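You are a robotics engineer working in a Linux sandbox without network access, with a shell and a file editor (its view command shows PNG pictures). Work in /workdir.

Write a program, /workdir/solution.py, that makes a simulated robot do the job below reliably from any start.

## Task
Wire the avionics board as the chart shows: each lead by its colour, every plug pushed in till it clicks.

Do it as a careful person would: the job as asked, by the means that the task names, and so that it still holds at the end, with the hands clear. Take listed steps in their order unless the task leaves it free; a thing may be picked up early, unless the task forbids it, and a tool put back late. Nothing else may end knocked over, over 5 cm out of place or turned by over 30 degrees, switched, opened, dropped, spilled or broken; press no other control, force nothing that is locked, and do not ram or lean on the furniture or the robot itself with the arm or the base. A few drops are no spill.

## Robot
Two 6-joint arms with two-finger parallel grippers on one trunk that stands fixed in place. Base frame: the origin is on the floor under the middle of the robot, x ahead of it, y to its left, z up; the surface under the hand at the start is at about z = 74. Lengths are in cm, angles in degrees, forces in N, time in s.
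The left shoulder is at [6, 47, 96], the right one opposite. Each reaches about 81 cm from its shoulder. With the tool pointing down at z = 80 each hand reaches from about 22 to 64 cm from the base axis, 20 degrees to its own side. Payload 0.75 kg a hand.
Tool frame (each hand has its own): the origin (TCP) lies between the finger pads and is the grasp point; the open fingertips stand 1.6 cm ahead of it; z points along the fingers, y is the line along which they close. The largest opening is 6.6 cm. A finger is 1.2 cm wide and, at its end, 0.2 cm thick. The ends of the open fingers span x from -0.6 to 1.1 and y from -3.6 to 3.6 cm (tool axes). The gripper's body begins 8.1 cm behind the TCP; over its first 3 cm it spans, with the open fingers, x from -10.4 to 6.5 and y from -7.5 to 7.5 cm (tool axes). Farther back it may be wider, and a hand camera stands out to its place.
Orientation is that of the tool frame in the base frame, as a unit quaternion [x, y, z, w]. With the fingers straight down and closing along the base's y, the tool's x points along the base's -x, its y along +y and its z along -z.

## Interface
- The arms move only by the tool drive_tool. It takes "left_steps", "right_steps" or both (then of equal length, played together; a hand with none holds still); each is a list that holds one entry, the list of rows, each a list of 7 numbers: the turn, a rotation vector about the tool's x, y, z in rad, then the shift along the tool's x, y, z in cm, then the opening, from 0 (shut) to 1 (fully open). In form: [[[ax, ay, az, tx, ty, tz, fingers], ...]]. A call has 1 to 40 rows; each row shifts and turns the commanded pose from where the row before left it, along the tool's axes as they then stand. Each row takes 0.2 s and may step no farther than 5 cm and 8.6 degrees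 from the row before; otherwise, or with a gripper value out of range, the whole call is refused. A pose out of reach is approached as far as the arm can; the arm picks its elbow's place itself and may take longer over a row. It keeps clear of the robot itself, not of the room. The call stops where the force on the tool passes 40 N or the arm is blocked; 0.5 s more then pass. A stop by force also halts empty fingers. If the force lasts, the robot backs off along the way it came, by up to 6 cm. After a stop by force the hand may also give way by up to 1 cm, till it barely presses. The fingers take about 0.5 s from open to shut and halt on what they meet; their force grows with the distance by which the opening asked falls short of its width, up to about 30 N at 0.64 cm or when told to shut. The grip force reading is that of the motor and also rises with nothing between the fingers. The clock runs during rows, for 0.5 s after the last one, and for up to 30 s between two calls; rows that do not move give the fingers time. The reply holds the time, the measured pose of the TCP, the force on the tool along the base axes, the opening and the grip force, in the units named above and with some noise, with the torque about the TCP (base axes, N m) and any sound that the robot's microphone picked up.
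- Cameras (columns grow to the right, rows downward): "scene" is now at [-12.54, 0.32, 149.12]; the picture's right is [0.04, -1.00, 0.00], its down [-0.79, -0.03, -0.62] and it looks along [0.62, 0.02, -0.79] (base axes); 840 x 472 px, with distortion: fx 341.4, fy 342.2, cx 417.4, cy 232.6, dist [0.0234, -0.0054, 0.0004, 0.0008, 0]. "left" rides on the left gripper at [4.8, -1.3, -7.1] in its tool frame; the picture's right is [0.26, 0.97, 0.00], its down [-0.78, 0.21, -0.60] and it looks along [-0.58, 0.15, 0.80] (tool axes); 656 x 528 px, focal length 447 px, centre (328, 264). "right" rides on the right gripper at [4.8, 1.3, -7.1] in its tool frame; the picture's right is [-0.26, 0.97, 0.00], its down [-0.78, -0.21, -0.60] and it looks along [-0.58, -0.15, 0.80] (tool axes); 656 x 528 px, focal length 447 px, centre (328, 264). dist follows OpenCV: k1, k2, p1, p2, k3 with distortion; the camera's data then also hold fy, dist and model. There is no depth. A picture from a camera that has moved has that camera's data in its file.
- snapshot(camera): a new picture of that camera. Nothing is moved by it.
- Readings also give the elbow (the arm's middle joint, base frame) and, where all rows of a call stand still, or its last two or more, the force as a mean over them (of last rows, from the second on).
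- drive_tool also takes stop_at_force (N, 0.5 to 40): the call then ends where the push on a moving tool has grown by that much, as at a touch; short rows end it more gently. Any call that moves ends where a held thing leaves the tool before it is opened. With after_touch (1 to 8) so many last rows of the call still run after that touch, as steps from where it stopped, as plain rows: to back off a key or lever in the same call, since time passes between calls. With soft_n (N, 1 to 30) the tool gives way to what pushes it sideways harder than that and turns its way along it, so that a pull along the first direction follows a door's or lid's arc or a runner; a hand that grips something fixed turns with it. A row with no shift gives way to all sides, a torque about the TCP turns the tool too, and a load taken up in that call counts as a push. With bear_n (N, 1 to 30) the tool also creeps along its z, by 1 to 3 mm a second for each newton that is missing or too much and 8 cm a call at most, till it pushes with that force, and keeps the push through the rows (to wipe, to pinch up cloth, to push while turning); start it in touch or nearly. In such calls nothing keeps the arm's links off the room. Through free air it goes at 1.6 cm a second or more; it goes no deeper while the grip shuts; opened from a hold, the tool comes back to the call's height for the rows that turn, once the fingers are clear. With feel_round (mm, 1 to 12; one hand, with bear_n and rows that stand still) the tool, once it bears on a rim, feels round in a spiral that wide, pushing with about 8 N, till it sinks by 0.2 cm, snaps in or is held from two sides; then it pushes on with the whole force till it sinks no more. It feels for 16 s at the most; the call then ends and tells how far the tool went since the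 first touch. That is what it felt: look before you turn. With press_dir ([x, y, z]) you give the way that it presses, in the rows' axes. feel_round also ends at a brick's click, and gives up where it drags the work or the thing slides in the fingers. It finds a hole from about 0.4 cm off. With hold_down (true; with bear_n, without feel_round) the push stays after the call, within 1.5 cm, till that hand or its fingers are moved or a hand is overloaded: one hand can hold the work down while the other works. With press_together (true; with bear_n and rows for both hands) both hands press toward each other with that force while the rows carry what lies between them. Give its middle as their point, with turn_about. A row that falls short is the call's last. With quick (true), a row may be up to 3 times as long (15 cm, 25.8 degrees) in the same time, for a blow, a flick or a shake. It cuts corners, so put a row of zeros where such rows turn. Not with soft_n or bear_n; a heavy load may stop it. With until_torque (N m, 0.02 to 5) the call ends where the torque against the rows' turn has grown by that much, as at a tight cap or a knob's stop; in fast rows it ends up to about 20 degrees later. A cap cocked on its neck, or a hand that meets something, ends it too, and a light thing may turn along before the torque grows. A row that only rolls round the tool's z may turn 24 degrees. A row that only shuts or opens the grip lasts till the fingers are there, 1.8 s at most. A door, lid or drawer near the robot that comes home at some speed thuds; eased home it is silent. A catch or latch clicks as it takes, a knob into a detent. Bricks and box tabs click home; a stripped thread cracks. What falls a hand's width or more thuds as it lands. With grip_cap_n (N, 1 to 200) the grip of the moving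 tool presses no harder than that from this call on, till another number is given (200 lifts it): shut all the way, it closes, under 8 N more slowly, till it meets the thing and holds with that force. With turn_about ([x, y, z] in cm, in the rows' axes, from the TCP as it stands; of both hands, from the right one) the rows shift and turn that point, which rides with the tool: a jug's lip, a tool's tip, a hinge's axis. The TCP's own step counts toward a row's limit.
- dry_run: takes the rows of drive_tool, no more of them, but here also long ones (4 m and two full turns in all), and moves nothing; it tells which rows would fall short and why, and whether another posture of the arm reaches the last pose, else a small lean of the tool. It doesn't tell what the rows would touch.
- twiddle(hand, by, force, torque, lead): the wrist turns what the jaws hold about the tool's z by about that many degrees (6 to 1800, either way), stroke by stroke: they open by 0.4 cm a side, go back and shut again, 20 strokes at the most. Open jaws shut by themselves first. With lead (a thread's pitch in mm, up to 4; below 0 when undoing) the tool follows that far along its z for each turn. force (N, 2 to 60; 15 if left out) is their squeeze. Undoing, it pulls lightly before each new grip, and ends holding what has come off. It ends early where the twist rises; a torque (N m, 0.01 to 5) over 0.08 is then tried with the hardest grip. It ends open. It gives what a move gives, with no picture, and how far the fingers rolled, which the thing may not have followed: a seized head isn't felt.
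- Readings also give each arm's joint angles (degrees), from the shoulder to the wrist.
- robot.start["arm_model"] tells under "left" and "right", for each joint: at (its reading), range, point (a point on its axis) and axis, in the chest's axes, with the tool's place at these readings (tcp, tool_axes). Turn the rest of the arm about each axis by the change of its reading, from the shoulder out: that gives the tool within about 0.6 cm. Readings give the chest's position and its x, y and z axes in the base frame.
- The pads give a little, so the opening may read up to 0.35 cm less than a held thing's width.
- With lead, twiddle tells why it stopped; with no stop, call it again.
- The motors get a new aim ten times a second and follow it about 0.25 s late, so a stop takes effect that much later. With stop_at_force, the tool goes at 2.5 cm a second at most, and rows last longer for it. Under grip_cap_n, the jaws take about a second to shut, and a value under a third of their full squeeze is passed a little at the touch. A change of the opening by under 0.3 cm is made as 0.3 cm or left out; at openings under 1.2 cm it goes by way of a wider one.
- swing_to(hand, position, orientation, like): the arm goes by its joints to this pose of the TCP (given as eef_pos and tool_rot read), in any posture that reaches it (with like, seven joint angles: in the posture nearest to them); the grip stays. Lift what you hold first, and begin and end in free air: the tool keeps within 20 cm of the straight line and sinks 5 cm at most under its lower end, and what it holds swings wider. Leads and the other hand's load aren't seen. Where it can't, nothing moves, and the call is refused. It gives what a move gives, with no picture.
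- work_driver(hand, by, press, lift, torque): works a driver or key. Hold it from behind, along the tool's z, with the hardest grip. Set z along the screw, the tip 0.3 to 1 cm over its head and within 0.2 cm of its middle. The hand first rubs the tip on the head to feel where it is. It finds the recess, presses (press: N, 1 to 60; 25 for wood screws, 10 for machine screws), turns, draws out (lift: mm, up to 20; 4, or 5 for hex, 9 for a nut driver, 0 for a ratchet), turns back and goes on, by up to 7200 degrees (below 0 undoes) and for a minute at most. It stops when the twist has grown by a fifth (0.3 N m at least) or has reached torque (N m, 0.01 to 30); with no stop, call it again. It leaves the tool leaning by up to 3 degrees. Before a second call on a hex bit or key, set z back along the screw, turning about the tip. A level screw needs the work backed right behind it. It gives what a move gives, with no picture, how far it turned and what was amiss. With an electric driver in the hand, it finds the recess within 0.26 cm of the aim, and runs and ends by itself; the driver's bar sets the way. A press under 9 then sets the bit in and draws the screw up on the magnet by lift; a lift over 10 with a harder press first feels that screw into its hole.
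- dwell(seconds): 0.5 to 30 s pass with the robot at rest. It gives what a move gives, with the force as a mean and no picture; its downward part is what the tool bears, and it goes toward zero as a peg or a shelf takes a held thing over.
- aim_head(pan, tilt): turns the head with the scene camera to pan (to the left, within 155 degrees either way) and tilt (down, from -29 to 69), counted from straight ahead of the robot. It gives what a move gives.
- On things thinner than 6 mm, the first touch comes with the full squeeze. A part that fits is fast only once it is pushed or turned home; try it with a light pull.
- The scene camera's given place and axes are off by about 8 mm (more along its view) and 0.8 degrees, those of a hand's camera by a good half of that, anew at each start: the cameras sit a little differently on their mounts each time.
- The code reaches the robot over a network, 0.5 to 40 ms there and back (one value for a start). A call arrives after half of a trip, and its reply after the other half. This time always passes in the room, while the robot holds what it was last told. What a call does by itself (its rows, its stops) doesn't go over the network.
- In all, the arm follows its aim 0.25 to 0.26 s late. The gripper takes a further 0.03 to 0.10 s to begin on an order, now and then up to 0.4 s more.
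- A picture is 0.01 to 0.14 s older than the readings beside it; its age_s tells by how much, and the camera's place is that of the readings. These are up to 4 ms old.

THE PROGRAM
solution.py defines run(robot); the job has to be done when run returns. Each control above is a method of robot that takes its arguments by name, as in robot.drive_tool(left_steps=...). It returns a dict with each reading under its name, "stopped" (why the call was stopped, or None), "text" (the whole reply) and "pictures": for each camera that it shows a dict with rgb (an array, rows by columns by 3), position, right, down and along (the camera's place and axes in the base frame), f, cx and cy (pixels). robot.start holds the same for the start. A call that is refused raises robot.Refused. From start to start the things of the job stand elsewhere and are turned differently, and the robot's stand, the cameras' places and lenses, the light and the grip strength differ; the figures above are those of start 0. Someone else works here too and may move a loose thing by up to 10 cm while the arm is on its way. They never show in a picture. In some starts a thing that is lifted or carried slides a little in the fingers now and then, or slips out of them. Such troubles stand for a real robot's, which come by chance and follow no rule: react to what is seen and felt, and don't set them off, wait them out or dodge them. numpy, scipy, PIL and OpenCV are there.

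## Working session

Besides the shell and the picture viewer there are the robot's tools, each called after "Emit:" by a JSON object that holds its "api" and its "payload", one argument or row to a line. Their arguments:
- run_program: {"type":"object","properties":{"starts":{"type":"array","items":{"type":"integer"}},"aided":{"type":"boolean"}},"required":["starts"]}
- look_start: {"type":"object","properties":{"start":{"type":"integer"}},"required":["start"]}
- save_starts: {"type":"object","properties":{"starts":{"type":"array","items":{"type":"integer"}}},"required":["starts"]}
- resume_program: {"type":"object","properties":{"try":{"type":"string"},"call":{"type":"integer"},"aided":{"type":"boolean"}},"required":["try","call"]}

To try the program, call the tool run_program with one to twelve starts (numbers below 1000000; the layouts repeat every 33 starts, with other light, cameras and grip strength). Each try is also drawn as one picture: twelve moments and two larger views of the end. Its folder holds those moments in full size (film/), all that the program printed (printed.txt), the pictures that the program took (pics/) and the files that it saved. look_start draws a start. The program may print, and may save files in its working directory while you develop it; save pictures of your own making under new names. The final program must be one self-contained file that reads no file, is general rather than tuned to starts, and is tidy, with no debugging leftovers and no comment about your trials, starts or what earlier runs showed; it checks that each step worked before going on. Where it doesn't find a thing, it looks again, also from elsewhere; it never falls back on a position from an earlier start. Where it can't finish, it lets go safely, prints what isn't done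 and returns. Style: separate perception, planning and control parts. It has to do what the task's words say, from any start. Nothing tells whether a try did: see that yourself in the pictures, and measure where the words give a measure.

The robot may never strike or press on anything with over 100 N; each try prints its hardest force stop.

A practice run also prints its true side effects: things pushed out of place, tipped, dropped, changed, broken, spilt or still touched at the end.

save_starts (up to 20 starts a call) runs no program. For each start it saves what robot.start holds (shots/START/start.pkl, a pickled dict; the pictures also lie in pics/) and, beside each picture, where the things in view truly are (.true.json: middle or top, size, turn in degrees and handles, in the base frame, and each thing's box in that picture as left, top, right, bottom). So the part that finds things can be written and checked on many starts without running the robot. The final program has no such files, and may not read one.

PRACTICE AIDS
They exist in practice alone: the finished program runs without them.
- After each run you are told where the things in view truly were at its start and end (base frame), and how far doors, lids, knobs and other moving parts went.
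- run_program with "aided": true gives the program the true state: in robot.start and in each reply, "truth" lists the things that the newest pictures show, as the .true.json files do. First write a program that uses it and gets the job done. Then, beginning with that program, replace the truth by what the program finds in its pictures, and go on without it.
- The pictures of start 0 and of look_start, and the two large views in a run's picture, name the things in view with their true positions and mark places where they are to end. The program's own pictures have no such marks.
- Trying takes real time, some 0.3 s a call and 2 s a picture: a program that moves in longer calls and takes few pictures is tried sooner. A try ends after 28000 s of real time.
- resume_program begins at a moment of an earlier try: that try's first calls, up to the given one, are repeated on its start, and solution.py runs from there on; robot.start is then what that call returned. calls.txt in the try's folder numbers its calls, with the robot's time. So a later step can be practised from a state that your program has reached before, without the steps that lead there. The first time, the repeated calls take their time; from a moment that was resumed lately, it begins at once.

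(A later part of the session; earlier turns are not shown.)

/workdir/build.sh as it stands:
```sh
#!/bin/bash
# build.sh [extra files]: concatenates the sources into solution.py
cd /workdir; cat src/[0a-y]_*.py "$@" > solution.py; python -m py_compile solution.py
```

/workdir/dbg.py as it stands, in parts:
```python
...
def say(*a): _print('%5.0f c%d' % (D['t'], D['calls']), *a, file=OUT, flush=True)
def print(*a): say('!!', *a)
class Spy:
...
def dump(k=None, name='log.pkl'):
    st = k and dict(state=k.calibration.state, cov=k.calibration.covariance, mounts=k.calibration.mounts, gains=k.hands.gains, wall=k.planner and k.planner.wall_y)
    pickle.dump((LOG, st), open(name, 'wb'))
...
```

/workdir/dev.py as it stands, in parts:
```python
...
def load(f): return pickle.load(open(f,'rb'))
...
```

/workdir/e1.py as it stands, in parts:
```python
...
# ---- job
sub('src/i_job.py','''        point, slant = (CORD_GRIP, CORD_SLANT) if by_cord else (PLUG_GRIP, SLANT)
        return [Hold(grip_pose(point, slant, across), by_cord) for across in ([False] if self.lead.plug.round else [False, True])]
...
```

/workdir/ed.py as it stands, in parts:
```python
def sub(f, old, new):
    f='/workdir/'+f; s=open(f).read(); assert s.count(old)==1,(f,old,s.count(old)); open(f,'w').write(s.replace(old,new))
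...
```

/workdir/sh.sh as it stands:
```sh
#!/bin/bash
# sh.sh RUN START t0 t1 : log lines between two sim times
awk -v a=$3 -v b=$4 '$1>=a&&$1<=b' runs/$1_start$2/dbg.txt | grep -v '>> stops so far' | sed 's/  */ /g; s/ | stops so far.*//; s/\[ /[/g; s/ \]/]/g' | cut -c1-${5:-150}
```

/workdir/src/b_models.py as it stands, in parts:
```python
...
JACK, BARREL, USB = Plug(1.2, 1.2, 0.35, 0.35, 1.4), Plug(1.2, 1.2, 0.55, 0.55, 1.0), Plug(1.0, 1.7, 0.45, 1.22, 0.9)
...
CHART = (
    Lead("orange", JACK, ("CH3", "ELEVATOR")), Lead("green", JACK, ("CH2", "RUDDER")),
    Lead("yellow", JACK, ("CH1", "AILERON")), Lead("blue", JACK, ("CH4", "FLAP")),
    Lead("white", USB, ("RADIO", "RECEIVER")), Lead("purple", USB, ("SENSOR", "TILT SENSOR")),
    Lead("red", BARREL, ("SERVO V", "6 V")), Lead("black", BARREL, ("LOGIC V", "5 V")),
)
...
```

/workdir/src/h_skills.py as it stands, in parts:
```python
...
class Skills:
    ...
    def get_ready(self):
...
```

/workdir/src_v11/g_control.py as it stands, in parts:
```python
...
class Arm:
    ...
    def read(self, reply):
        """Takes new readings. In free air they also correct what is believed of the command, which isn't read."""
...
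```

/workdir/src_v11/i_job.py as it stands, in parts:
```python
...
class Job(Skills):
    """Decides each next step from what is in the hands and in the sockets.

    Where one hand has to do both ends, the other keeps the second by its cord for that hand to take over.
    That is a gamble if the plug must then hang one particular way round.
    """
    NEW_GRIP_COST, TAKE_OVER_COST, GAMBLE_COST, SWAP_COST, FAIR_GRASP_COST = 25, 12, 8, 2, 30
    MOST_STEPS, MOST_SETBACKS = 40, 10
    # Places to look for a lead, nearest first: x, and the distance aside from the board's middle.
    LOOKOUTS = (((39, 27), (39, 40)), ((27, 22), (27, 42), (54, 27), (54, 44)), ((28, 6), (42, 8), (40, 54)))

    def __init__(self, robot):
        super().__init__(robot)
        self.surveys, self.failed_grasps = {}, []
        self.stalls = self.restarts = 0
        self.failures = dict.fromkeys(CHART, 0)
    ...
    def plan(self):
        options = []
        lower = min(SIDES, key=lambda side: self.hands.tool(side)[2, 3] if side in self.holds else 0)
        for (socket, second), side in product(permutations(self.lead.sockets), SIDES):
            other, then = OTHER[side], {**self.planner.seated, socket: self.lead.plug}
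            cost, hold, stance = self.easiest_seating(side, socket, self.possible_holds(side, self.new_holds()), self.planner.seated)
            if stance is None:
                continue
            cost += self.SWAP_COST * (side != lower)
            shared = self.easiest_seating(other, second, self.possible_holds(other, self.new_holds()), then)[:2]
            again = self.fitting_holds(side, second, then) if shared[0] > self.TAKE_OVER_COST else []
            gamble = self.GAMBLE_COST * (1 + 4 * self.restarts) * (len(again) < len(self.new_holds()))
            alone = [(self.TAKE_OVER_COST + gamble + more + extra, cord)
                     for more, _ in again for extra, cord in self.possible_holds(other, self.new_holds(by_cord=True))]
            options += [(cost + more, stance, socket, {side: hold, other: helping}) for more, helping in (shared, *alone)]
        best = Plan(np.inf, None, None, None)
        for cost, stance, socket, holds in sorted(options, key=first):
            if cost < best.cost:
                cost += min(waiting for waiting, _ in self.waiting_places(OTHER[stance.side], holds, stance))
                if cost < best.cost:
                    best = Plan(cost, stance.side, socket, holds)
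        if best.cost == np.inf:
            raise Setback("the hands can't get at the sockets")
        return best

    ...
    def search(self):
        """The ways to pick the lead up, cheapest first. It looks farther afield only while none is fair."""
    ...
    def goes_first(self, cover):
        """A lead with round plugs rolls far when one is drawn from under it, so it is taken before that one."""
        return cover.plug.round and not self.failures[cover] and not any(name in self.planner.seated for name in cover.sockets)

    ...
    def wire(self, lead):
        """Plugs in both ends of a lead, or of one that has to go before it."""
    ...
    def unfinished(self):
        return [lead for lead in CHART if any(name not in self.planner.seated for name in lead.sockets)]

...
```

View /workdir/v/a.png

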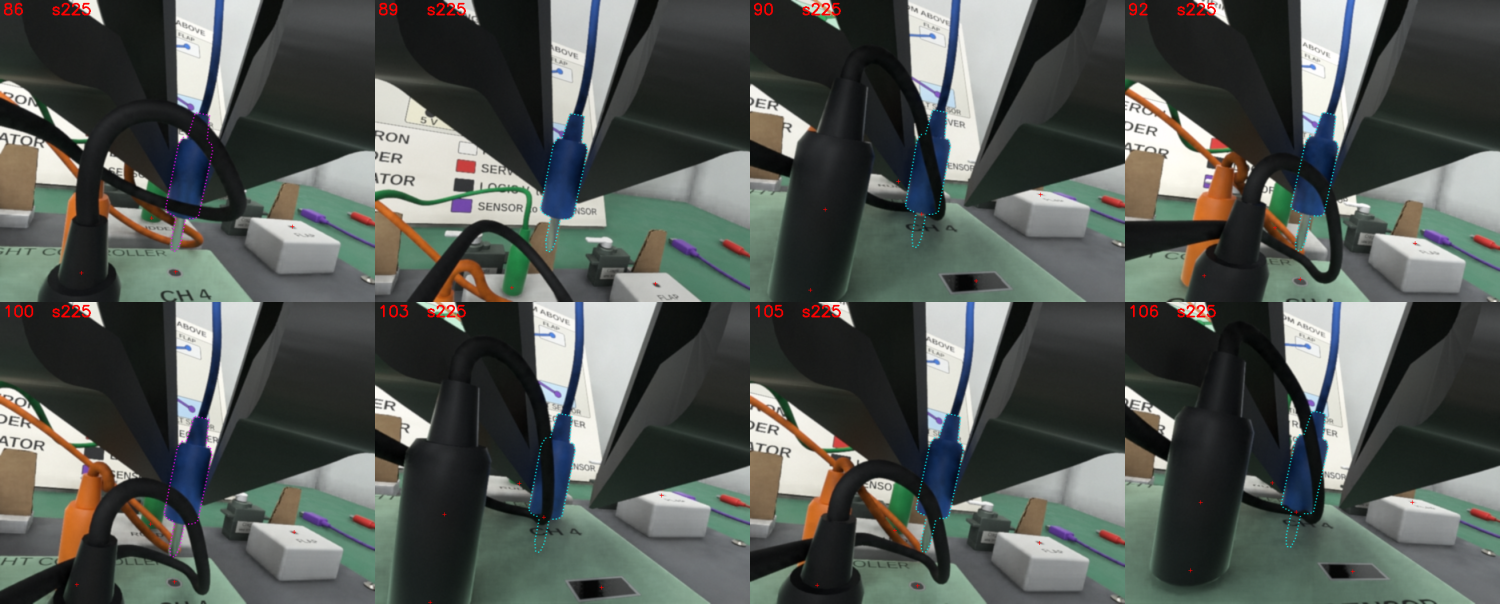

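View /workdir/v/m.png

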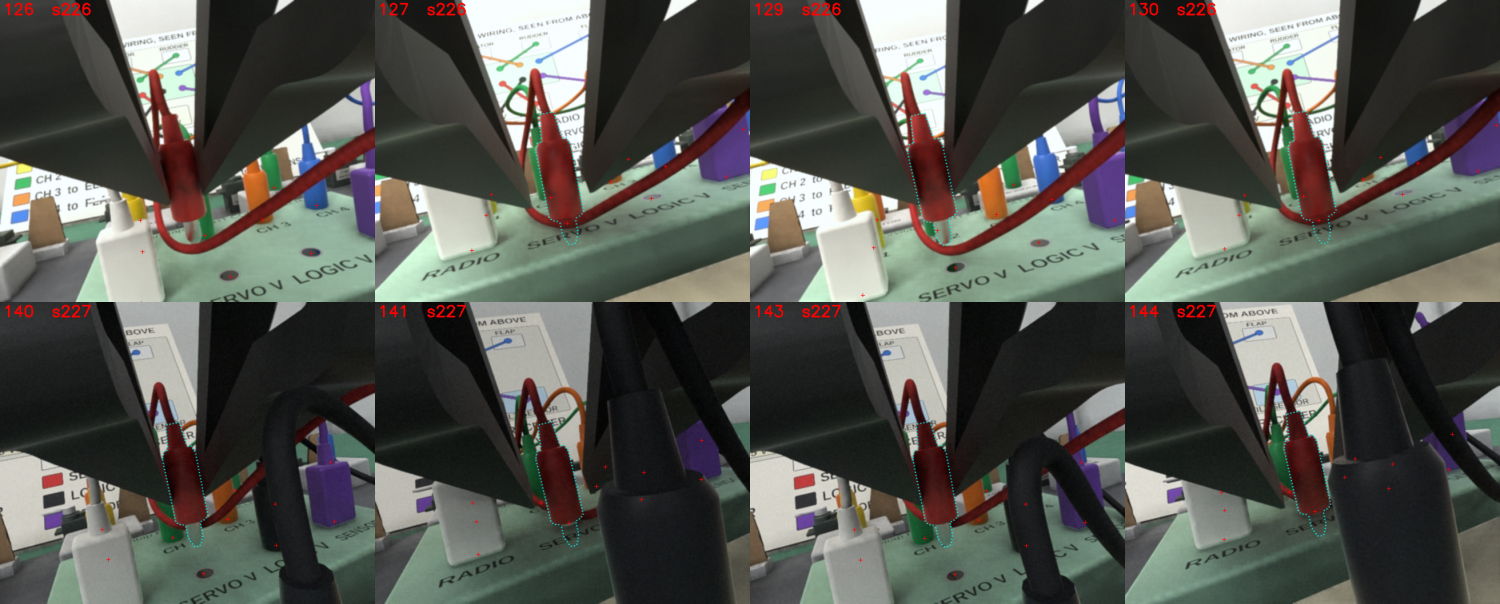

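```bash
cd /workdir && cat > t84.py <<'EOF'
import re,glob,pickle,collections
hits={(a['run'],a['socket']) for a in pickle.load(open('aims4.pkl','rb')) if a['r'] is not None}
seen={a['run'] for a in pickle.load(open('aims4.pkl','rb'))}
C=collections.defaultdict(list)
for f in sorted(glob.glob('runs/0[1-4]*_start*/dbg.txt')):
    run=f.split('/')[1]
    if run not in seen and run[:3]!='040': continue
    t=open(f).read()
    for col in ('red','black'):
        seq=re.findall(r'PLUG_IN %s (\w+) (.*)'%col,t)
        if len(seq)<2: continue
        az=[re.search(r'az (-?\d+)',t[m.start():]).group(1) for m in re.finditer(r'PLUG_IN %s '%col,t)]
        board=re.search(r'board \[ *([\d.]+) +(-?[\d.]+)',t).groups()
        flag=''.join(s[0] for s in ('SERVO V','LOGIC V','6 V','5 V') if (run,s) in hits)+('P' if 'red lead: the plug stands proud' in t else '')
        C[col,seq[0],seq[-1]].append('%s(%.0f,%.0f;%s,%s)%s'%(run.replace('_start','_'),float(board[0]),float(board[1]),az[0],az[-1],'*'+flag if flag and col=='red' else ''))
for k,v in sorted(C.items()):
    print(k,len(v),sum('*' in x for x in v))
    if k[0]=='red': print('    ',' '.join(v))
EOF
python t84.py
```

```text
('black', ('left', '5 V'), ('right', 'LOGIC V')) 4 0
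('black', ('left', 'LOGIC V'), ('right', '5 V')) 1 0
('black', ('right', '5 V'), ('left', 'LOGIC V')) 22 0
('black', ('right', 'LOGIC V'), ('left', '5 V')) 42 0
('black', ('right', 'LOGIC V'), ('right', 'LOGIC V')) 1 0
('red', ('left', '6 V'), ('left', '6 V')) 1 0
     025_39(38,-4;-100,-101)
('red', ('left', '6 V'), ('right', 'SERVO V')) 58 15
     018_0(48,-4;-20,-10)*S 018_11(48,-4;-101,-1) 018_24(48,-5;-101,-0)*L 018_27(38,-4;-100,31) 018_28(48,-9;-90,-0) 018_29(48,-4;-20,-10)*S 019_12(44,-14;-40,0) 019_13(43,-4;-100,1) 019_16(43,-4;-100,-0) 019_22(49,-9;-31,1)*S 019_28(48,-9;-90,-0) 019_3(43,-4;-100,1)*L 019_30(38,-3;-99,31) 019_31(43,-9;-31,-11) 019_32(48,-4;-30,-9) 019_5(49,-4;-20,-10) 019_7(43,-9;-100,-0) 025_33(48,-4;-20,-10) 025_34(48,-4;-20,-10) 025_35(39,-4;-100,31)*S 025_37(38,-4;-100,31) 025_42(38,-4;-99,30) 025_43(43,-9;-101,0) 025_51(43,-14;-51,-0)*S 025_52(49,-4;-100,0) 025_53(48,-5;-101,89) 025_58(48,-4;-99,1)*L 032_66(49,-4;-20,-10)*S 032_67(48,-4;-100,91) 032_69(43,-4;-101,80) 032_73(43,-9;-101,-0) 032_77(48,-4;-101,-1) 032_78(44,-14;-50,0)*SL 032_80(43,-9;-101,90) 032_81(48,-4;-100,1) 032_89(48,-9;-30,-10) 033_102(43,-4;-100,1) 033_112(43,-4;-100,0) 033_115(43,-4;-100,0) 033_116(43,-4;-100,90)*S 033_121(49,-9;-89,1) 033_123(48,-5;-102,-1) 033_126(38,-4;-100,30) 033_127(48,-9;-29,-0) 033_129(38,-3;-99,31)*S 033_130(43,-9;-30,-10) 033_131(48,-4;-100,1)*L 040_198(48,-4;-100,1) 040_201(43,-4;-100,0) 040_205(43,-9;-100,-0) 040_209(48,-4;-101,-1) 040_215(43,-4;-100,30) 040_217(49,-4;-101,90) 040_221(48,-9;-30,-10) 040_222(48,-5;-101,89) 040_226(48,-9;-31,0)*P 040_227(48,-4;-20,-10)*P 040_229(43,-9;-101,89)
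('red', ('left', 'SERVO V'), ('right', '6 V')) 7 0
     018_4(38,-4;0,90) 018_8(38,-4;-11,90) 019_26(43,-8;-19,-28) 025_59(43,-8;-29,20) 032_74(38,-4;-11,90) 033_128(49,-4;-10,-30) 040_225(38,-4;-10,90)
('red', ('right', 'SERVO V'), ('right', 'SERVO V')) 1 1
     032_71(49,-4;-9,-10)*S
```

```bash
cd /workdir && cat > /tmp/e.py <<'EOF'
import sys; sys.path.insert(0,'/workdir')
from ed import *
f='src/i_job.py'
sub(f,'''    That is a gamble if the plug must then hang one particular way round.
    """
    NEW_GRIP_COST, TAKE_OVER_COST, GAMBLE_COST, SWAP_COST, FAIR_GRASP_COST = 25, 12, 8, 2, 30
''','''    That is a gamble if the plug must then hang one particular way round. A power lead goes into the flight
    controller first, since its slack would otherwise curl round the second plug among those that stand there.
    """
    NEW_GRIP_COST, TAKE_OVER_COST, GAMBLE_COST, SWAP_COST, SLACK_COST, FAIR_GRASP_COST = 25, 12, 8, 2, 10, 30
''')
sub(f,'''            cost += self.SWAP_COST * (side != lower)
''','''            cost += self.SWAP_COST * (side != lower) + self.SLACK_COST * (self.lead.plug is BARREL and second == self.lead.sockets[0])
''')
EOF
python /tmp/e.py; cat > power.py <<'EOF'
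def run(robot):
    k = Job(Spy(robot)); t0 = time.time(); LEADS = {l.colour: l for l in CHART}
    try:
        k.get_ready(); say('board', k.calibration.state[:4], 'wall', k.planner.wall_y)
        k.goes_first = lambda cover: cover.colour in ('red', 'black') and Job.goes_first(k, cover)
        for c in ('orange', 'green', 'yellow', 'blue', 'purple'):
            for s in LEADS[c].sockets: k.planner.seated[s] = LEADS[c].plug
        for c in ('white', 'red', 'black'):
            for _ in range(2):
                if LEADS[c] in k.unfinished(): k.wire(LEADS[c])
        say('UNFINISHED', [l.colour for l in k.unfinished()])
    except Exception: say(traceback.format_exc())
    finally: dump(k); say('real', time.time() - t0)
EOF
./build.sh; nproc; for n in 0 22 18 2 13 31 12 5; do echo $n; done | xargs -P2 -I{} python fake.py power.py {} 2>&1 | tail; for n in 0 22 18 2 13 31 12 5; do echo "== $n $(grep board fake/$n.txt | cut -c10-45)"; grep -A100 "TAKE_FROM_TABLE red" fake/$n.txt | grep "  plan\|PLUG_IN\|!!\|RELEASE\|settled" | awk '/settled/{ if(!s) {for(i=1;i<=NF;i++) if($i=="az") printf "az %s; ", $(i+1)}; s=1; next} /plan/{printf "plan %s; ", $4; next} {s=0; $1="";$2=""; printf "%s ", $0}'; echo; done
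```

```text
2
== 0  board [50.85 -5.35 77.2   0.  ] wal
plan 4.0; plan 3.2;   PLUG_IN red right SERVO V az 20;   PLUG_IN red left 6 V az -90; plan 5.8; plan 5.5;   PLUG_IN black right LOGIC V az 10;   PLUG_IN black left 5 V az -20;   !! cpu 34.38682556152344 
== 22  board [47.6 -9.1 77.2  0. ] wall -6
plan 4.0; plan 2.7;   PLUG_IN red right SERVO V az 20;   PLUG_IN red left 6 V az -90; plan 5.9; plan 5.5;   PLUG_IN black right LOGIC V az 10;   PLUG_IN black left 5 V az -30;   !! cpu 26.81787371635437 
== 18  board [ 41.35 -13.85  77.2    0.  ]
plan 4.6; plan 3.2;   PLUG_IN red right SERVO V az 20;   PLUG_IN red left 6 V az -90; plan 6.2; plan 5.7;   PLUG_IN black right LOGIC V az 10;   PLUG_IN black left 5 V az -30;   !! cpu 24.729934692382812 
== 2  board [40.85 -4.1  77.2   0.  ] wal
plan 3.2; plan 2.9;   PLUG_IN red right SERVO V az 20;   PLUG_IN red left 6 V az -100; plan 5.9; plan 5.7;   PLUG_IN black right LOGIC V az 10;   PLUG_IN black left 5 V az -90;   !! cpu 29.416320085525513 
== 13  board [43.6  -3.35 77.2   0.  ] wal
plan 2.7; plan 2.5;   PLUG_IN red left SERVO V az 0;   PLUG_IN red right 6 V az -30; plan 5.5; plan 5.4;   PLUG_IN black right LOGIC V az 10;   PLUG_IN black left 5 V az -30;   !! cpu 23.6418719291687 
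== 31  board [41.35 -8.6  77.2   0.  ] wal
plan 3.4; plan 2.6;   PLUG_IN red right SERVO V az 20;   PLUG_IN red left 6 V az -100; plan 5.8; plan 5.4;   PLUG_IN black right LOGIC V az 10;   PLUG_IN black left 5 V az -30;   !! cpu 25.748739004135132 
== 12  board [ 44.35 -14.1   77.2    0.  ]
plan 7.7; plan 6.2;   PLUG_IN red right SERVO V az 20;   PLUG_IN red left 6 V az -80; plan 6.0; plan 5.4;   PLUG_IN black right LOGIC V az 10;   PLUG_IN black left 5 V az -30;   !! cpu 25.015830755233765 
== 5  board [48.85 -6.1  77.2   0.  ] wal
plan 3.8; plan 3.0;   PLUG_IN red right SERVO V az 20;   PLUG_IN red left 6 V az -90; plan 5.5; plan 5.2;   PLUG_IN black right LOGIC V az 10;   PLUG_IN black left 5 V az -20;   !! cpu 27.447215795516968 
```

```bash
cd /workdir && ./build.sh dbg.py power.py
```

```text
(no output)
```

Emit:
{"api": "run_program", "payload": {
  "starts": [0,29,22,51,78,226,227,35,116,129,66,13],
  "aided": true
}}

```text
start 0: the program ran to its end; ended at 364 s after 281 calls; force stops 0; side effects: none; picture: runs/041_start0/film.png
truly, at the start (base frame, cm): yellow lead middle [42.9, 22.1, 74.3]; yellow plug middle [30.0, 16.9, 74.6], turned -71.0 degrees; yellow plug middle [56.2, 26.3, 74.6], turned -72.0 degrees; green lead middle [46.8, -30.3, 74.3]; green plug middle [33.2, -26.7, 74.6], turned -101.0 degrees; green plug middle [60.2, -34.2, 74.6], turned -112.0 degrees; orange lead middle [55.6, 34.9, 74.3]; orange plug middle [41.7, 36.0, 74.6], turned -97.0 degrees; orange plug middle [69.4, 32.7, 74.6], turned -97.0 degrees; blue lead middle [43.5, -38.7, 74.3]; blue plug middle [29.6, -39.1, 74.6], turned -86.0 degrees; blue plug middle [57.4, -37.1, 74.6], turned -86.0 degrees; white lead middle [54.5, 24.7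, 74.3]; white plug middle [40.8, 24.2, 74.5], turned -90.0 degrees; white plug middle [68.2, 24.1, 74.5], turned -90.0 degrees; red lead middle [54.3, -42.8, 74.3]
truly, at the end (base frame, cm): yellow lead middle [43.3, 22.2, 74.4]; yellow plug middle [31.0, 15.5, 74.6], turned 123.0 degrees; yellow plug middle [55.5, 29.0, 74.6], turned 115.0 degrees; green lead middle [46.8, -30.3, 74.3]; green plug middle [33.2, -26.7, 74.6], turned -101.0 degrees; green plug middle [60.2, -34.2, 74.6], turned -112.0 degrees; orange lead middle [55.6, 34.9, 74.3]; orange plug middle [41.7, 36.0, 74.6], turned -97.0 degrees; orange plug middle [69.4, 32.7, 74.6], turned -97.0 degrees; blue lead middle [43.5, -38.7, 74.3]; blue plug middle [29.6, -39.1, 74.6], turned -86.0 degrees; blue plug middle [57.4, -37.1, 74.6], turned -86.0 degrees; white lead middle [46.7, 6.7, 81.5]; white plug middle [46.2, 0.8, 78.5], turned -91.0 degrees; white plug middle [40.7, 11.0, 78.5], turned -91.0 degrees; red lead middle [41.5, -6.4, 80.2]

start 29: the program ran to its end; ended at 293 s after 207 calls; force stops 0; side effects: av yellow lead a on the floor; av yellow lead b on the floor; picture: runs/041_start29/film.png
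truly, at the start (base frame, cm): yellow lead middle [40.7, 20.9, 74.4]; yellow plug middle [28.8, 13.9, 74.6], turned -66.0 degrees; yellow plug middle [53.8, 25.4, 74.6], turned -77.0 degrees; green lead middle [57.6, -28.0, 74.3]; green plug middle [43.6, -28.1, 74.6], turned -87.0 degrees; green plug middle [71.5, -26.8, 74.6], turned -87.0 degrees; orange lead middle [42.9, 38.7, 74.3]; orange plug middle [29.7, 34.4, 74.6], turned -75.0 degrees; orange plug middle [56.5, 42.0, 74.6], turned -74.0 degrees; blue lead middle [42.5, -35.6, 74.3]; blue plug middle [28.6, -37.3, 74.6], turned -81.0 degrees; blue plug middle [56.2, -32.8, 74.6], turned -81.0 degrees; white lead middle [46.8, 21.5, 74.3]; white plug middle [33.2, 22.0, 74.5], turned -86.0 degrees; white plug middle [60.1, 19.0, 74.5], turned -91.0 degrees; red lead middle [45.7, -44.2, 74.3]
truly, at the end (base frame, cm): green lead middle [57.6, -28.0, 74.3]; green plug middle [43.6, -28.1, 74.6], turned -87.0 degrees; green plug middle [71.5, -26.8, 74.6], turned -87.0 degrees; orange lead middle [42.9, 38.8, 74.3]; orange plug middle [29.5, 34.6, 74.6], turned -73.0 degrees; orange plug middle [56.5, 42.0, 74.6], turned -74.0 degrees; blue lead middle [42.5, -35.6, 74.3]; blue plug middle [28.6, -37.3, 74.6], turned -81.0 degrees; blue plug middle [56.2, -32.8, 74.6], turned -81.0 degrees; white lead middle [46.5, 6.1, 81.0]; white plug middle [46.3, 0.8, 78.5], turned -91.0 degrees; white plug middle [40.7, 11.0, 78.5], turned -91.0 degrees; red lead middle [41.4, -6.3, 80.3]; red plug middle [46.3, -2.4, 78.5], turned -71.0 degrees; red plug middle [39.9, -6.6, 78.5], turned -70.0 degrees; black lead middle [45.8, -2.4, 84.4]

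start 22: the program ran to its end; ended at 322 s after 235 calls; force stops 0; side effects: none; picture: runs/041_start22/film.png
truly, at the start (base frame, cm): yellow lead middle [50.3, 20.4, 74.3]; yellow plug middle [36.3, 20.6, 74.6], turned -93.0 degrees; yellow plug middle [64.2, 19.0, 74.6], turned -93.0 degrees; green lead middle [47.7, -34.1, 74.3]; green plug middle [33.8, -32.7, 74.6], turned -93.0 degrees; green plug middle [61.6, -34.2, 74.6], turned -93.0 degrees; orange lead middle [56.4, 33.6, 74.3]; orange plug middle [42.8, 30.2, 74.6], turned -78.0 degrees; orange plug middle [70.2, 35.8, 74.6], turned -78.0 degrees; blue lead middle [46.7, -42.1, 74.3]; blue plug middle [32.9, -42.9, 74.6], turned -89.0 degrees; blue plug middle [60.3, -39.8, 74.6], turned -90.0 degrees; white lead middle [45.4, 13.8, 74.3]; white plug middle [32.0, 11.0, 74.5], turned -81.0 degrees; white plug middle [59.0, 15.4, 74.5], turned -81.0 degrees; red lead middle [51.1, -49.7, 74.3]
truly, at the end (base frame, cm): yellow lead middle [50.3, 20.4, 74.3]; yellow plug middle [36.3, 20.6, 74.6], turned -93.0 degrees; yellow plug middle [64.2, 19.0, 74.6], turned -93.0 degrees; green lead middle [47.7, -34.1, 74.3]; green plug middle [33.8, -32.7, 74.6], turned -93.0 degrees; green plug middle [61.6, -34.2, 74.6], turned -93.0 degrees; orange lead middle [56.4, 33.6, 74.3]; orange plug middle [42.8, 30.2, 74.6], turned -78.0 degrees; orange plug middle [70.2, 35.8, 74.6], turned -78.0 degrees; blue lead middle [46.7, -42.1, 74.3]; blue plug middle [32.9, -42.9, 74.6], turned -89.0 degrees; blue plug middle [60.3, -39.8, 74.6], turned -90.0 degrees; white lead middle [43.1, 0.3, 81.4]; white plug middle [46.3, -4.2, 78.5], turned 90.0 degrees; white plug middle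 [40.7, 6.0, 78.5], turned -90.0 degrees; red lead middle [44.7, -6.5, 81.3]

start 51: the program ran to its end; ended at 314 s after 210 calls; force stops 0; side effects: none; picture: runs/041_start51/film.png
truly, at the start (base frame, cm): yellow lead middle [40.0, 15.4, 74.3]; yellow plug middle [26.0, 15.4, 74.6], turned -92.0 degrees; yellow plug middle [53.9, 14.2, 74.6], turned -92.0 degrees; green lead middle [48.4, -40.2, 74.3]; green plug middle [34.5, -38.6, 74.6], turned -94.0 degrees; green plug middle [62.3, -40.5, 74.6], turned -94.0 degrees; orange lead middle [47.5, 25.4, 74.3]; orange plug middle [33.6, 26.4, 74.6], turned -97.0 degrees; orange plug middle [61.3, 23.2, 74.6], turned -97.0 degrees; blue lead middle [40.7, -37.6, 74.3]; blue plug middle [26.7, -36.7, 74.6], turned -91.0 degrees; blue plug middle [54.6, -37.4, 74.6], turned -91.0 degrees; white lead middle [37.0, 10.2, 74.3]; white plug middle [23.4, 8.7, 74.5], turned -86.0 degrees; white plug middle [50.7, 10.6, 74.5], turned -86.0 degrees; red lead middle [41.9, -55.0, 74.3]
truly, at the end (base frame, cm): yellow lead middle [40.0, 15.4, 74.3]; yellow plug middle [26.0, 15.4, 74.6], turned -92.0 degrees; yellow plug middle [53.9, 14.2, 74.6], turned -92.0 degrees; green lead middle [48.4, -40.2, 74.3]; green plug middle [34.5, -38.6, 74.6], turned -94.0 degrees; green plug middle [62.3, -40.5, 74.6], turned -94.0 degrees; orange lead middle [47.5, 25.4, 74.3]; orange plug middle [33.6, 26.4, 74.6], turned -97.0 degrees; orange plug middle [61.3, 23.2, 74.6], turned -97.0 degrees; blue lead middle [40.7, -37.6, 74.3]; blue plug middle [26.7, -36.7, 74.6], turned -91.0 degrees; blue plug middle [54.6, -37.4, 74.6], turned -91.0 degrees; white lead middle [42.1, -3.2, 82.1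]; white plug middle [35.7, 1.0, 78.5], turned -90.0 degrees; white plug middle [41.2, -9.2, 78.5], turned 91.0 degrees; red lead middle [40.1, -12.0, 81.8]

start 78: the program ran to its end; ended at 321 s after 223 calls; force stops 0; side effects: none; picture: runs/041_start78/film.png
truly, at the start (base frame, cm): yellow lead middle [37.3, 10.8, 74.3]; yellow plug middle [24.3, 6.0, 74.6], turned -75.0 degrees; yellow plug middle [50.8, 14.6, 74.6], turned -72.0 degrees; green lead middle [41.5, -41.9, 74.4]; green plug middle [28.5, -37.9, 74.6], turned -115.0 degrees; green plug middle [55.2, -41.2, 74.6], turned -86.0 degrees; orange lead middle [50.7, 29.7, 74.3]; orange plug middle [37.3, 33.4, 74.6], turned -108.0 degrees; orange plug middle [63.9, 24.9, 74.6], turned -108.0 degrees; blue lead middle [47.9, -51.3, 74.3]; blue plug middle [33.9, -51.4, 74.6], turned -87.0 degrees; blue plug middle [61.8, -50.1, 74.6], turned -87.0 degrees; white lead middle [44.7, 11.4, 74.3]; white plug middle [31.1, 12.7, 74.5], turned -105.0 degrees; white plug middle [58.4, 11.3, 74.5], turned -84.0 degrees; red lead middle [49.4, -43.1, 74.3]
truly, at the end (base frame, cm): yellow lead middle [37.3, 10.8, 74.3]; yellow plug middle [24.3, 6.0, 74.6], turned -75.0 degrees; yellow plug middle [50.8, 14.6, 74.6], turned -72.0 degrees; green lead middle [41.3, -42.6, 74.3]; green plug middle [27.5, -41.6, 74.6], turned -96.0 degrees; green plug middle [55.1, -40.5, 74.6], turned -79.0 degrees; orange lead middle [50.7, 29.7, 74.3]; orange plug middle [37.3, 33.4, 74.6], turned -108.0 degrees; orange plug middle [63.9, 24.9, 74.6], turned -108.0 degrees; blue lead middle [47.9, -51.3, 74.3]; blue plug middle [33.9, -51.4, 74.6], turned -87.0 degrees; blue plug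 middle [61.8, -50.1, 74.6], turned -87.0 degrees; white lead middle [41.9, -3.3, 82.0]; white plug middle [35.6, 1.0, 78.5], turned -90.0 degrees; white plug middle [41.3, -9.2, 78.5], turned 90.0 degrees; red lead middle [40.1, -11.9, 81.7]

start 226: the program ran to its end; ended at 329 s after 237 calls; force stops 0; side effects: none; picture: runs/041_start226/film.png
truly, at the start (base frame, cm): yellow lead middle [51.1, 21.0, 74.3]; yellow plug middle [37.3, 19.0, 74.6], turned -84.0 degrees; yellow plug middle [65.0, 22.0, 74.6], turned -84.0 degrees; green lead middle [54.7, -39.2, 74.4]; green plug middle [41.8, -33.9, 74.6], turned -108.0 degrees; green plug middle [68.0, -43.4, 74.6], turned -109.0 degrees; orange lead middle [45.8, 31.6, 74.3]; orange plug middle [31.8, 31.2, 74.6], turned -91.0 degrees; orange plug middle [59.7, 30.8, 74.6], turned -91.0 degrees; blue lead middle [45.7, -43.7, 74.3]; blue plug middle [31.8, -43.0, 74.6], turned -90.0 degrees; blue plug middle [59.7, -43.2, 74.6], turned -90.0 degrees; white lead middle [43.6, 16.2, 74.3]; white plug middle [30.0, 14.4, 74.5], turned -85.0 degrees; white plug middle [57.3, 16.9, 74.5], turned -85.0 degrees; red lead middle [42.0, -50.8, 74.3]
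truly, at the end (base frame, cm): yellow lead middle [51.1, 21.0, 74.3]; yellow plug middle [37.3, 19.0, 74.6], turned -84.0 degrees; yellow plug middle [65.0, 22.0, 74.6], turned -84.0 degrees; green lead middle [54.7, -39.2, 74.4]; green plug middle [41.8, -33.9, 74.6], turned -108.0 degrees; green plug middle [68.0, -43.4, 74.6], turned -109.0 degrees; orange lead middle [45.8, 31.6, 74.3]; orange plug middle [31.8, 31.2, 74.6], turned -91.0 degrees; orange plug middle [59.7, 30.8, 74.6], turned -91.0 degrees; blue lead middle [45.7, -43.7, 74.3]; blue plug middle [31.8, -43.0, 74.6], turned -90.0 degrees; blue plug middle [59.7, -43.2, 74.6], turned -90.0 degrees; white lead middle [46.3, 2.4, 84.2]; white plug middle [40.8, 6.0, 78.5], turned -90.0 degrees; white plug middle [46.3, -4.2, 78.5], turned 91.0 degrees; red lead middle [45.1, -7.0, 81.9]

start 227: the program ran to its end; ended at 369 s after 285 calls; force stops 0; side effects: av yellow lead a on the floor; av yellow lead b on the floor; picture: runs/041_start227/film.png
truly, at the start (base frame, cm): yellow lead middle [40.7, 20.9, 74.4]; yellow plug middle [28.8, 13.9, 74.6], turned -66.0 degrees; yellow plug middle [53.8, 25.4, 74.6], turned -77.0 degrees; green lead middle [57.6, -28.0, 74.3]; green plug middle [43.6, -28.1, 74.6], turned -87.0 degrees; green plug middle [71.5, -26.8, 74.6], turned -87.0 degrees; orange lead middle [42.9, 38.7, 74.3]; orange plug middle [29.7, 34.4, 74.6], turned -75.0 degrees; orange plug middle [56.5, 42.0, 74.6], turned -74.0 degrees; blue lead middle [42.5, -35.6, 74.3]; blue plug middle [28.6, -37.3, 74.6], turned -81.0 degrees; blue plug middle [56.2, -32.8, 74.6], turned -81.0 degrees; white lead middle [46.8, 21.5, 74.3]; white plug middle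 [33.2, 22.0, 74.5], turned -86.0 degrees; white plug middle [60.1, 19.0, 74.5], turned -91.0 degrees; red lead middle [45.7, -44.2, 74.3]
truly, at the end (base frame, cm): green lead middle [57.6, -28.0, 74.3]; green plug middle [43.6, -28.1, 74.6], turned -87.0 degrees; green plug middle [71.5, -26.8, 74.6], turned -87.0 degrees; orange lead middle [42.9, 38.8, 74.3]; orange plug middle [29.7, 34.4, 74.6], turned -75.0 degrees; orange plug middle [56.5, 42.0, 74.6], turned -76.0 degrees; blue lead middle [42.5, -35.6, 74.3]; blue plug middle [28.6, -37.3, 74.6], turned -81.0 degrees; blue plug middle [56.2, -32.8, 74.6], turned -81.0 degrees; white lead middle [46.6, 6.1, 80.9]; white plug middle [46.4, 0.8, 78.5], turned -90.0 degrees; white plug middle [40.7, 11.0, 78.5], turned -90.0 degrees; red lead middle [41.4, -6.5, 80.2]; red plug middle [46.3, -2.4, 78.5], turned -70.0 degrees; red plug middle [39.9, -6.6, 78.5], turned -49.0 degrees; black lead middle [46.0, -2.3, 84.4]

start 35: the program ran to its end; ended at 336 s after 229 calls; force stops 0; side effects: none; picture: runs/041_start35/film.png
truly, at the start (base frame, cm): yellow lead middle [32.9, 22.0, 74.3]; yellow plug middle [46.5, 25.0, 74.6], turned -76.0 degrees; green lead middle [33.8, -29.0, 74.3]; green plug middle [47.2, -32.5, 74.6], turned -108.0 degrees; orange lead middle [33.5, 38.7, 74.3]; orange plug middle [47.4, 40.8, 74.6], turned -79.0 degrees; blue lead middle [46.1, -41.2, 74.3]; blue plug middle [32.3, -39.3, 74.6], turned -95.0 degrees; blue plug middle [60.0, -41.9, 74.6], turned -95.0 degrees; white lead middle [43.9, 22.9, 74.3]; white plug middle [30.3, 20.6, 74.5], turned -83.0 degrees; white plug middle [57.5, 24.1, 74.5], turned -83.0 degrees; red lead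 middle [38.7, -47.5, 74.3]; red plug middle [25.2, -50.0, 74.6], turned -77.0 degrees; red plug middle [52.0, -43.8, 74.6], turned -77.0 degrees; black lead middle [33.4, 30.9, 74.3]
truly, at the end (base frame, cm): yellow lead middle [32.9, 22.0, 74.3]; yellow plug middle [46.5, 25.0, 74.6], turned -76.0 degrees; green lead middle [33.8, -29.0, 74.3]; green plug middle [20.8, -24.1, 74.6], turned -108.0 degrees; green plug middle [47.2, -32.5, 74.6], turned -108.0 degrees; orange lead middle [33.5, 38.7, 74.3]; orange plug middle [47.4, 40.8, 74.6], turned -79.0 degrees; blue lead middle [46.1, -41.1, 74.3]; blue plug middle [32.3, -39.3, 74.6], turned -95.0 degrees; blue plug middle [60.0, -41.9, 74.6], turned -97.0 degrees; white lead middle [30.3, 5.9, 81.0]; white plug middle [30.7, 11.0, 78.5], turned 90.0 degrees; white plug middle [36.3, 0.8, 78.5], turned 90.0 degrees; red lead middle [36.4, -6.0, 81.6]; red plug middle [29.9, -6.6, 78.5], turned -2.0 degrees; red plug middle [36.3, -2.4, 78.5], turned 65.0 degrees

start 116: the program ran to its end; ended at 308 s after 211 calls; force stops 0; side effects: none; picture: runs/041_start116/film.png
truly, at the start (base frame, cm): yellow lead middle [49.0, 31.3, 74.3]; yellow plug middle [35.5, 27.8, 74.6], turned -78.0 degrees; yellow plug middle [62.8, 33.6, 74.6], turned -78.0 degrees; green lead middle [37.3, -26.3, 74.3]; green plug middle [23.7, -23.1, 74.6], turned -101.0 degrees; green plug middle [51.1, -28.3, 74.6], turned -101.0 degrees; orange lead middle [41.3, 41.0, 74.3]; orange plug middle [27.6, 38.2, 74.6], turned -81.0 degrees; orange plug middle [55.1, 42.7, 74.6], turned -81.0 degrees; blue lead middle [38.1, -33.9, 74.3]; blue plug middle [24.1, -33.5, 74.6], turned -89.0 degrees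; blue plug middle [52.0, -33.1, 74.6], turned -89.0 degrees; white lead middle [38.4, 22.4, 74.3]; white plug middle [24.7, 22.6, 74.5], turned -94.0 degrees; white plug middle [52.1, 21.7, 74.5], turned -90.0 degrees; red lead middle [41.4, -44.6, 74.3]
truly, at the end (base frame, cm): yellow lead middle [49.0, 31.3, 74.3]; yellow plug middle [35.5, 27.8, 74.6], turned -78.0 degrees; yellow plug middle [62.8, 33.6, 74.6], turned -78.0 degrees; green lead middle [37.3, -26.3, 74.3]; green plug middle [23.7, -23.1, 74.6], turned -101.0 degrees; green plug middle [51.1, -28.3, 74.6], turned -101.0 degrees; orange lead middle [41.3, 41.0, 74.3]; orange plug middle [27.6, 38.2, 74.6], turned -81.0 degrees; orange plug middle [55.1, 42.7, 74.6], turned -81.0 degrees; blue lead middle [38.1, -33.9, 74.3]; blue plug middle [24.1, -33.5, 74.6], turned -89.0 degrees; blue plug middle [52.0, -33.1, 74.6], turned -89.0 degrees; white lead middle [41.8, 6.7, 81.8]; white plug middle [41.3, 0.8, 78.5], turned -90.0 degrees; white plug middle [35.7, 11.0, 78.5], turned -90.0 degrees; red lead middle [41.0, -7.2, 81.3]

start 129: the program ran to its end; ended at 349 s after 243 calls; force stops 0; side effects: none; picture: runs/041_start129/film.png
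truly, at the start (base frame, cm): yellow lead middle [41.4, 28.3, 74.3]; yellow plug middle [27.5, 28.0, 74.6], turned -91.0 degrees; yellow plug middle [55.3, 27.4, 74.6], turned -91.0 degrees; green lead middle [44.0, -28.4, 74.3]; green plug middle [30.0, -28.7, 74.6], turned -86.0 degrees; green plug middle [57.8, -26.8, 74.6], turned -86.0 degrees; orange lead middle [40.2, 37.6, 74.3]; orange plug middle [26.3, 36.6, 74.6], turned -88.0 degrees; orange plug middle [54.2, 37.5, 74.6], turned -88.0 degrees; blue lead middle [47.8, -37.4, 74.4]; blue plug middle [34.6, -42.2, 74.6], turned -64.0 degrees; blue plug middle [60.9, -32.7, 74.6], turned -75.0 degrees; white lead middle [35.7, 21.2, 74.3]; white plug middle [22.2, 18.5, 74.5], turned -81.0 degrees; white plug middle [49.3, 22.9, 74.5], turned -81.0 degrees; red lead middle [37.0, -46.0, 74.3]
truly, at the end (base frame, cm): yellow lead middle [41.4, 28.3, 74.3]; yellow plug middle [27.5, 28.0, 74.6], turned -91.0 degrees; yellow plug middle [55.3, 27.4, 74.6], turned -91.0 degrees; green lead middle [44.0, -28.4, 74.3]; green plug middle [30.0, -28.7, 74.6], turned -86.0 degrees; green plug middle [57.8, -26.8, 74.6], turned -86.0 degrees; orange lead middle [40.2, 37.6, 74.3]; orange plug middle [26.3, 36.6, 74.6], turned -88.0 degrees; orange plug middle [54.2, 37.5, 74.6], turned -88.0 degrees; blue lead middle [47.8, -37.4, 74.4]; blue plug middle [34.6, -42.2, 74.6], turned -64.0 degrees; blue plug middle [60.9, -32.7, 74.6], turned -75.0 degrees; white lead middle [30.4, 5.6, 80.7]; white plug middle [30.7, 11.0, 78.5], turned 90.0 degrees; white plug middle [36.3, 0.8, 78.5], turned 92.0 degrees; red lead middle [36.5, -6.1, 81.7]

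start 66: the program ran to its end; ended at 297 s after 205 calls; force stops 0; side effects: none; picture: runs/041_start66/film.png
truly, at the start (base frame, cm): yellow lead middle [42.9, 22.1, 74.3]; yellow plug middle [30.0, 16.9, 74.6], turned -71.0 degrees; yellow plug middle [56.3, 26.2, 74.6], turned -72.0 degrees; green lead middle [46.7, -30.4, 74.3]; green plug middle [33.2, -26.7, 74.6], turned -101.0 degrees; green plug middle [60.2, -34.2, 74.6], turned -112.0 degrees; orange lead middle [55.7, 34.9, 74.3]; orange plug middle [41.7, 35.9, 74.6], turned -97.0 degrees; orange plug middle [69.4, 32.7, 74.6], turned -97.0 degrees; blue lead middle [43.5, -38.7, 74.3]; blue plug middle [29.6, -39.1, 74.6], turned -86.0 degrees; blue plug middle [57.4, -37.1, 74.6], turned -86.0 degrees; white lead middle [54.5, 24.6, 74.3]; white plug middle [40.8, 24.2, 74.5], turned -90.0 degrees; white plug middle [68.2, 24.1, 74.5], turned -90.0 degrees; red lead middle [54.3, -42.9, 74.3]
truly, at the end (base frame, cm): yellow lead middle [44.6, 19.1, 74.4]; yellow plug middle [31.5, 14.1, 74.6], turned 119.0 degrees; yellow plug middle [58.1, 22.8, 74.6], turned 97.0 degrees; green lead middle [46.7, -30.4, 74.3]; green plug middle [33.2, -26.7, 74.6], turned -101.0 degrees; green plug middle [60.2, -34.2, 74.6], turned -112.0 degrees; orange lead middle [55.7, 34.9, 74.3]; orange plug middle [41.7, 35.9, 74.6], turned -97.0 degrees; orange plug middle [69.4, 32.7, 74.6], turned -97.0 degrees; blue lead middle [43.5, -38.7, 74.3]; blue plug middle [29.6, -39.1, 74.6], turned -86.0 degrees; blue plug middle [57.4, -37.1, 74.6], turned -86.0 degrees; white lead middle [46.4, 6.8, 84.0]; white plug middle [40.7, 11.0, 78.5], turned -90.0 degrees; white plug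 middle [46.3, 0.8, 78.5], turned 91.0 degrees; red lead middle [41.4, -6.5, 80.1]

start 13: the program ran to its end; ended at 333 s after 244 calls; force stops 0; side effects: none; picture: runs/041_start13/film.png
truly, at the start (base frame, cm): yellow lead middle [41.9, 21.1, 74.4]; yellow plug middle [28.1, 19.2, 74.6], turned -86.0 degrees; yellow plug middle [55.9, 21.4, 74.6], turned -92.0 degrees; green lead middle [39.9, -30.9, 74.3]; green plug middle [25.9, -30.0, 74.6], turned -91.0 degrees; green plug middle [53.8, -30.6, 74.6], turned -91.0 degrees; orange lead middle [40.3, 37.4, 74.3]; orange plug middle [26.4, 36.7, 74.6], turned -89.0 degrees; orange plug middle [54.3, 37.0, 74.6], turned -89.0 degrees; blue lead middle [41.8, -39.8, 74.3]; blue plug middle [27.9, -39.0, 74.6], turned -91.0 degrees; blue plug middle [55.8, -39.5, 74.6], turned -91.0 degrees; white lead middle [48.7, 21.0, 74.3]; white plug middle [35.2, 23.0, 74.5], turned -95.0 degrees; white plug middle [61.8, 17.0, 74.5], turned -102.0 degrees; red lead middle [42.0, -48.5, 74.3]
truly, at the end (base frame, cm): yellow lead middle [39.2, 20.0, 74.4]; yellow plug middle [26.0, 18.9, 74.6], turned -102.0 degrees; yellow plug middle [49.3, 28.5, 74.6], turned -34.0 degrees; green lead middle [39.9, -30.9, 74.3]; green plug middle [25.9, -30.0, 74.6], turned -91.0 degrees; green plug middle [53.8, -30.6, 74.6], turned -91.0 degrees; orange lead middle [40.1, 35.6, 74.3]; orange plug middle [26.5, 38.9, 74.6], turned -106.0 degrees; orange plug middle [53.5, 31.7, 74.6], turned -104.0 degrees; blue lead middle [41.8, -39.8, 74.3]; blue plug middle [27.9, -39.0, 74.6], turned -91.0 degrees; blue plug middle [55.8, -39.5, 74.6], turned -91.0 degrees; white lead middle [41.8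, 6.8, 82.2]; white plug middle [41.3, 0.8, 78.5], turned -90.0 degrees; white plug middle [35.7, 11.0, 78.5], turned -89.0 degrees; red lead middle [40.9, -7.1, 81.1]
```

```bash
cd /workdir; for s in 0 29 22 51 78 226 227 35 116 129 66 13; do echo == $s rises: $(grep RISE runs/041_start$s/dbg.txt | awk '{printf "%s%s ", substr($6,1,2), $7}') $(grep "PLUG_IN red\|PLUG_IN black" runs/041_start$s/dbg.txt | awk '{printf "%s-%s ", substr($5,1,1), $6}'); grep "CORD\|EDGE\|BRUSH\|PULL_OUT\|!!\|Trace" runs/041_start$s/dbg.txt | cut -c1-130 | sed 's/  */ /g'; done; ./sh.sh 041 29 30 75 170 | grep -v "press\|settled"
```

```text
== 0 rises: wh0.036 wh0.031 re0.088 re0.066 bl-0.016 bl0.049 r-SERVO l-6 r-LOGIC l-5
 158 c126 BRUSH_OVER white left RADIO
== 29 rises: wh0.016 wh-0.050 re-0.003 re-0.004 bl-0.034 bl-0.011 r-SERVO l-6 r-LOGIC l-5
== 22 rises: wh-0.041 wh-0.045 re0.048 re0.009 bl-0.008 bl-0.028 r-SERVO l-6 r-LOGIC l-5
== 51 rises: wh0.038 wh-0.046 re0.027 re0.024 bl0.040 bl-0.029 r-SERVO l-6 r-LOGIC l-5
== 78 rises: wh0.037 wh0.002 re0.036 re0.015 bl0.081 bl-0.018 r-SERVO l-6 r-LOGIC l-5
== 226 rises: wh0.049 wh0.010 re0.118 re0.016 bl0.064 bl0.037 r-SERVO l-6 r-LOGIC l-5
== 227 rises: wh0.035 wh0.056 re0.058 re0.047 bl0.036 bl0.001 r-SERVO l-6 r-LOGIC l-5
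 121 c90 !! white lead: the plug slides in the fingers
 130 c99 BRUSH_OVER white right RECEIVER
== 35 rises: wh0.046 wh0.080 re0.076 re0.100 bl0.005 bl0.004 l-SERVO r-6 r-LOGIC l-5
== 116 rises: wh-0.020 wh-0.009 re0.056 re0.020 bl0.025 bl0.053 l-SERVO r-6 r-LOGIC l-5
== 129 rises: wh-0.045 wh-0.005 re0.072 re0.020 bl-0.030 bl0.027 l-SERVO r-6 r-LOGIC l-5
== 66 rises: wh-0.007 wh0.026 re-0.005 re-0.030 bl0.003 bl-0.039 r-SERVO l-6 r-LOGIC l-5
== 13 rises: wh0.030 wh-0.008 re0.028 re0.008 bl-0.004 bl0.040 l-SERVO r-6 r-LOGIC l-5
 36 c25 board [48.44 -4.11 77.12 -0.01] wall -63.0
 38 c27 pic 13 lying ([60.3, 18.7], -2, np.float64(1.0), 0.0) ([33.2, 22.0], -176, np.float64(0.8), 0.0) ([54.2, 10.7], -90, np.float64(0.7), 0.0)
 42 c29 pic 14 lying ([33.5, 22.1], -176, np.float64(1.0), 0.0)
 51 c33 TAKE_FROM_TABLE white left
 56 c35 pic 17 mark 1.00 at [33.48 22.01 74.14] moved [0.02 -0.06 -0.12] tilt 90 roll 0 err [0.28 0.01 -0.36] 90
 57 c37 pic 18 mark 0.99 at [33.48 22.04 74.17] moved [0.01 0.03 0.03] tilt 89 roll 0 err [0.28 0.04 -0.33] 90
 60 c40 closed left 1.6 grip [-0.09 -0. 1.42] slant 50 az -176 
 62 c42 pic 19 mark 0.94 at [33.28 22.09 80.25] moved [-0.01 0.01 0.08] tilt 90 roll -0 err [0.28 -0.01 -0.25] 91
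 62 c42 hold left True [-0.03 0.01 1.37] slant 49 gap 1.6
 62 c42 PLAN white
 62 c42 plan 0.5 right RECEIVER {'right': 'across', 'left': 'plug'}
 62 c42 PASS_LOOSE_PLUG white left
 75 c46 pic 20 mark 0.97 at [44.52 4.75 91.74] moved [0.32 -0.16 -0.18] tilt 1 roll -12 err [0.22 0.25 -0.36] 2
```

```bash
cd /workdir && cat > /tmp/e.py <<'EOF'
import sys; sys.path.insert(0,'/workdir')
from ed import *
sub('src/i_job.py','''    That is a gamble if the plug must then hang one particular way round. A power lead goes into the flight
    controller first, since its slack would otherwise curl round the second plug among those that stand there.
''','''    That is a gamble if the plug must then hang one particular way round.
    A power lead goes into the flight controller first, which keeps its slack away from the sockets there.
''')
EOF
python /tmp/e.py; ./build.sh; cp solution.py final_v12.py; rm -rf src_v12; cp -r src src_v12; cat src/0_head.py; python -m pyflakes solution.py 2>&1 | head; grep -n "open(\|pickle\|truth\|import" solution.py; awk 'length>150' solution.py | wc -l; wc -l solution.py; python fake.py full.py 27 2>&1 | tail -3; tail -3 fake/27.txt; cmp solution.py final_v12.py
```

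```text
"""Wires the avionics board with two arms.

One hand lifts a lead by a plug, the other takes the end that then hangs free, and both plugs are pushed
home from above. The hand cameras calibrate the arms on the board's sockets and measure every plug.
"""
from dataclasses import dataclass, replace
from itertools import permutations, product

import cv2
import numpy as np
from scipy.spatial.transform import Rotation
python3.13: No module named pyflakes
6:from dataclasses import dataclass, replace
7:from itertools import permutations, product
9:import cv2
10:import numpy as np
11:from scipy.spatial.transform import Rotation
0
2384 solution.py
  507 c464 UNFINISHED []
  507 c464 real 46.16543889045715
  507 c464 !! cpu 46.231531620025635
```

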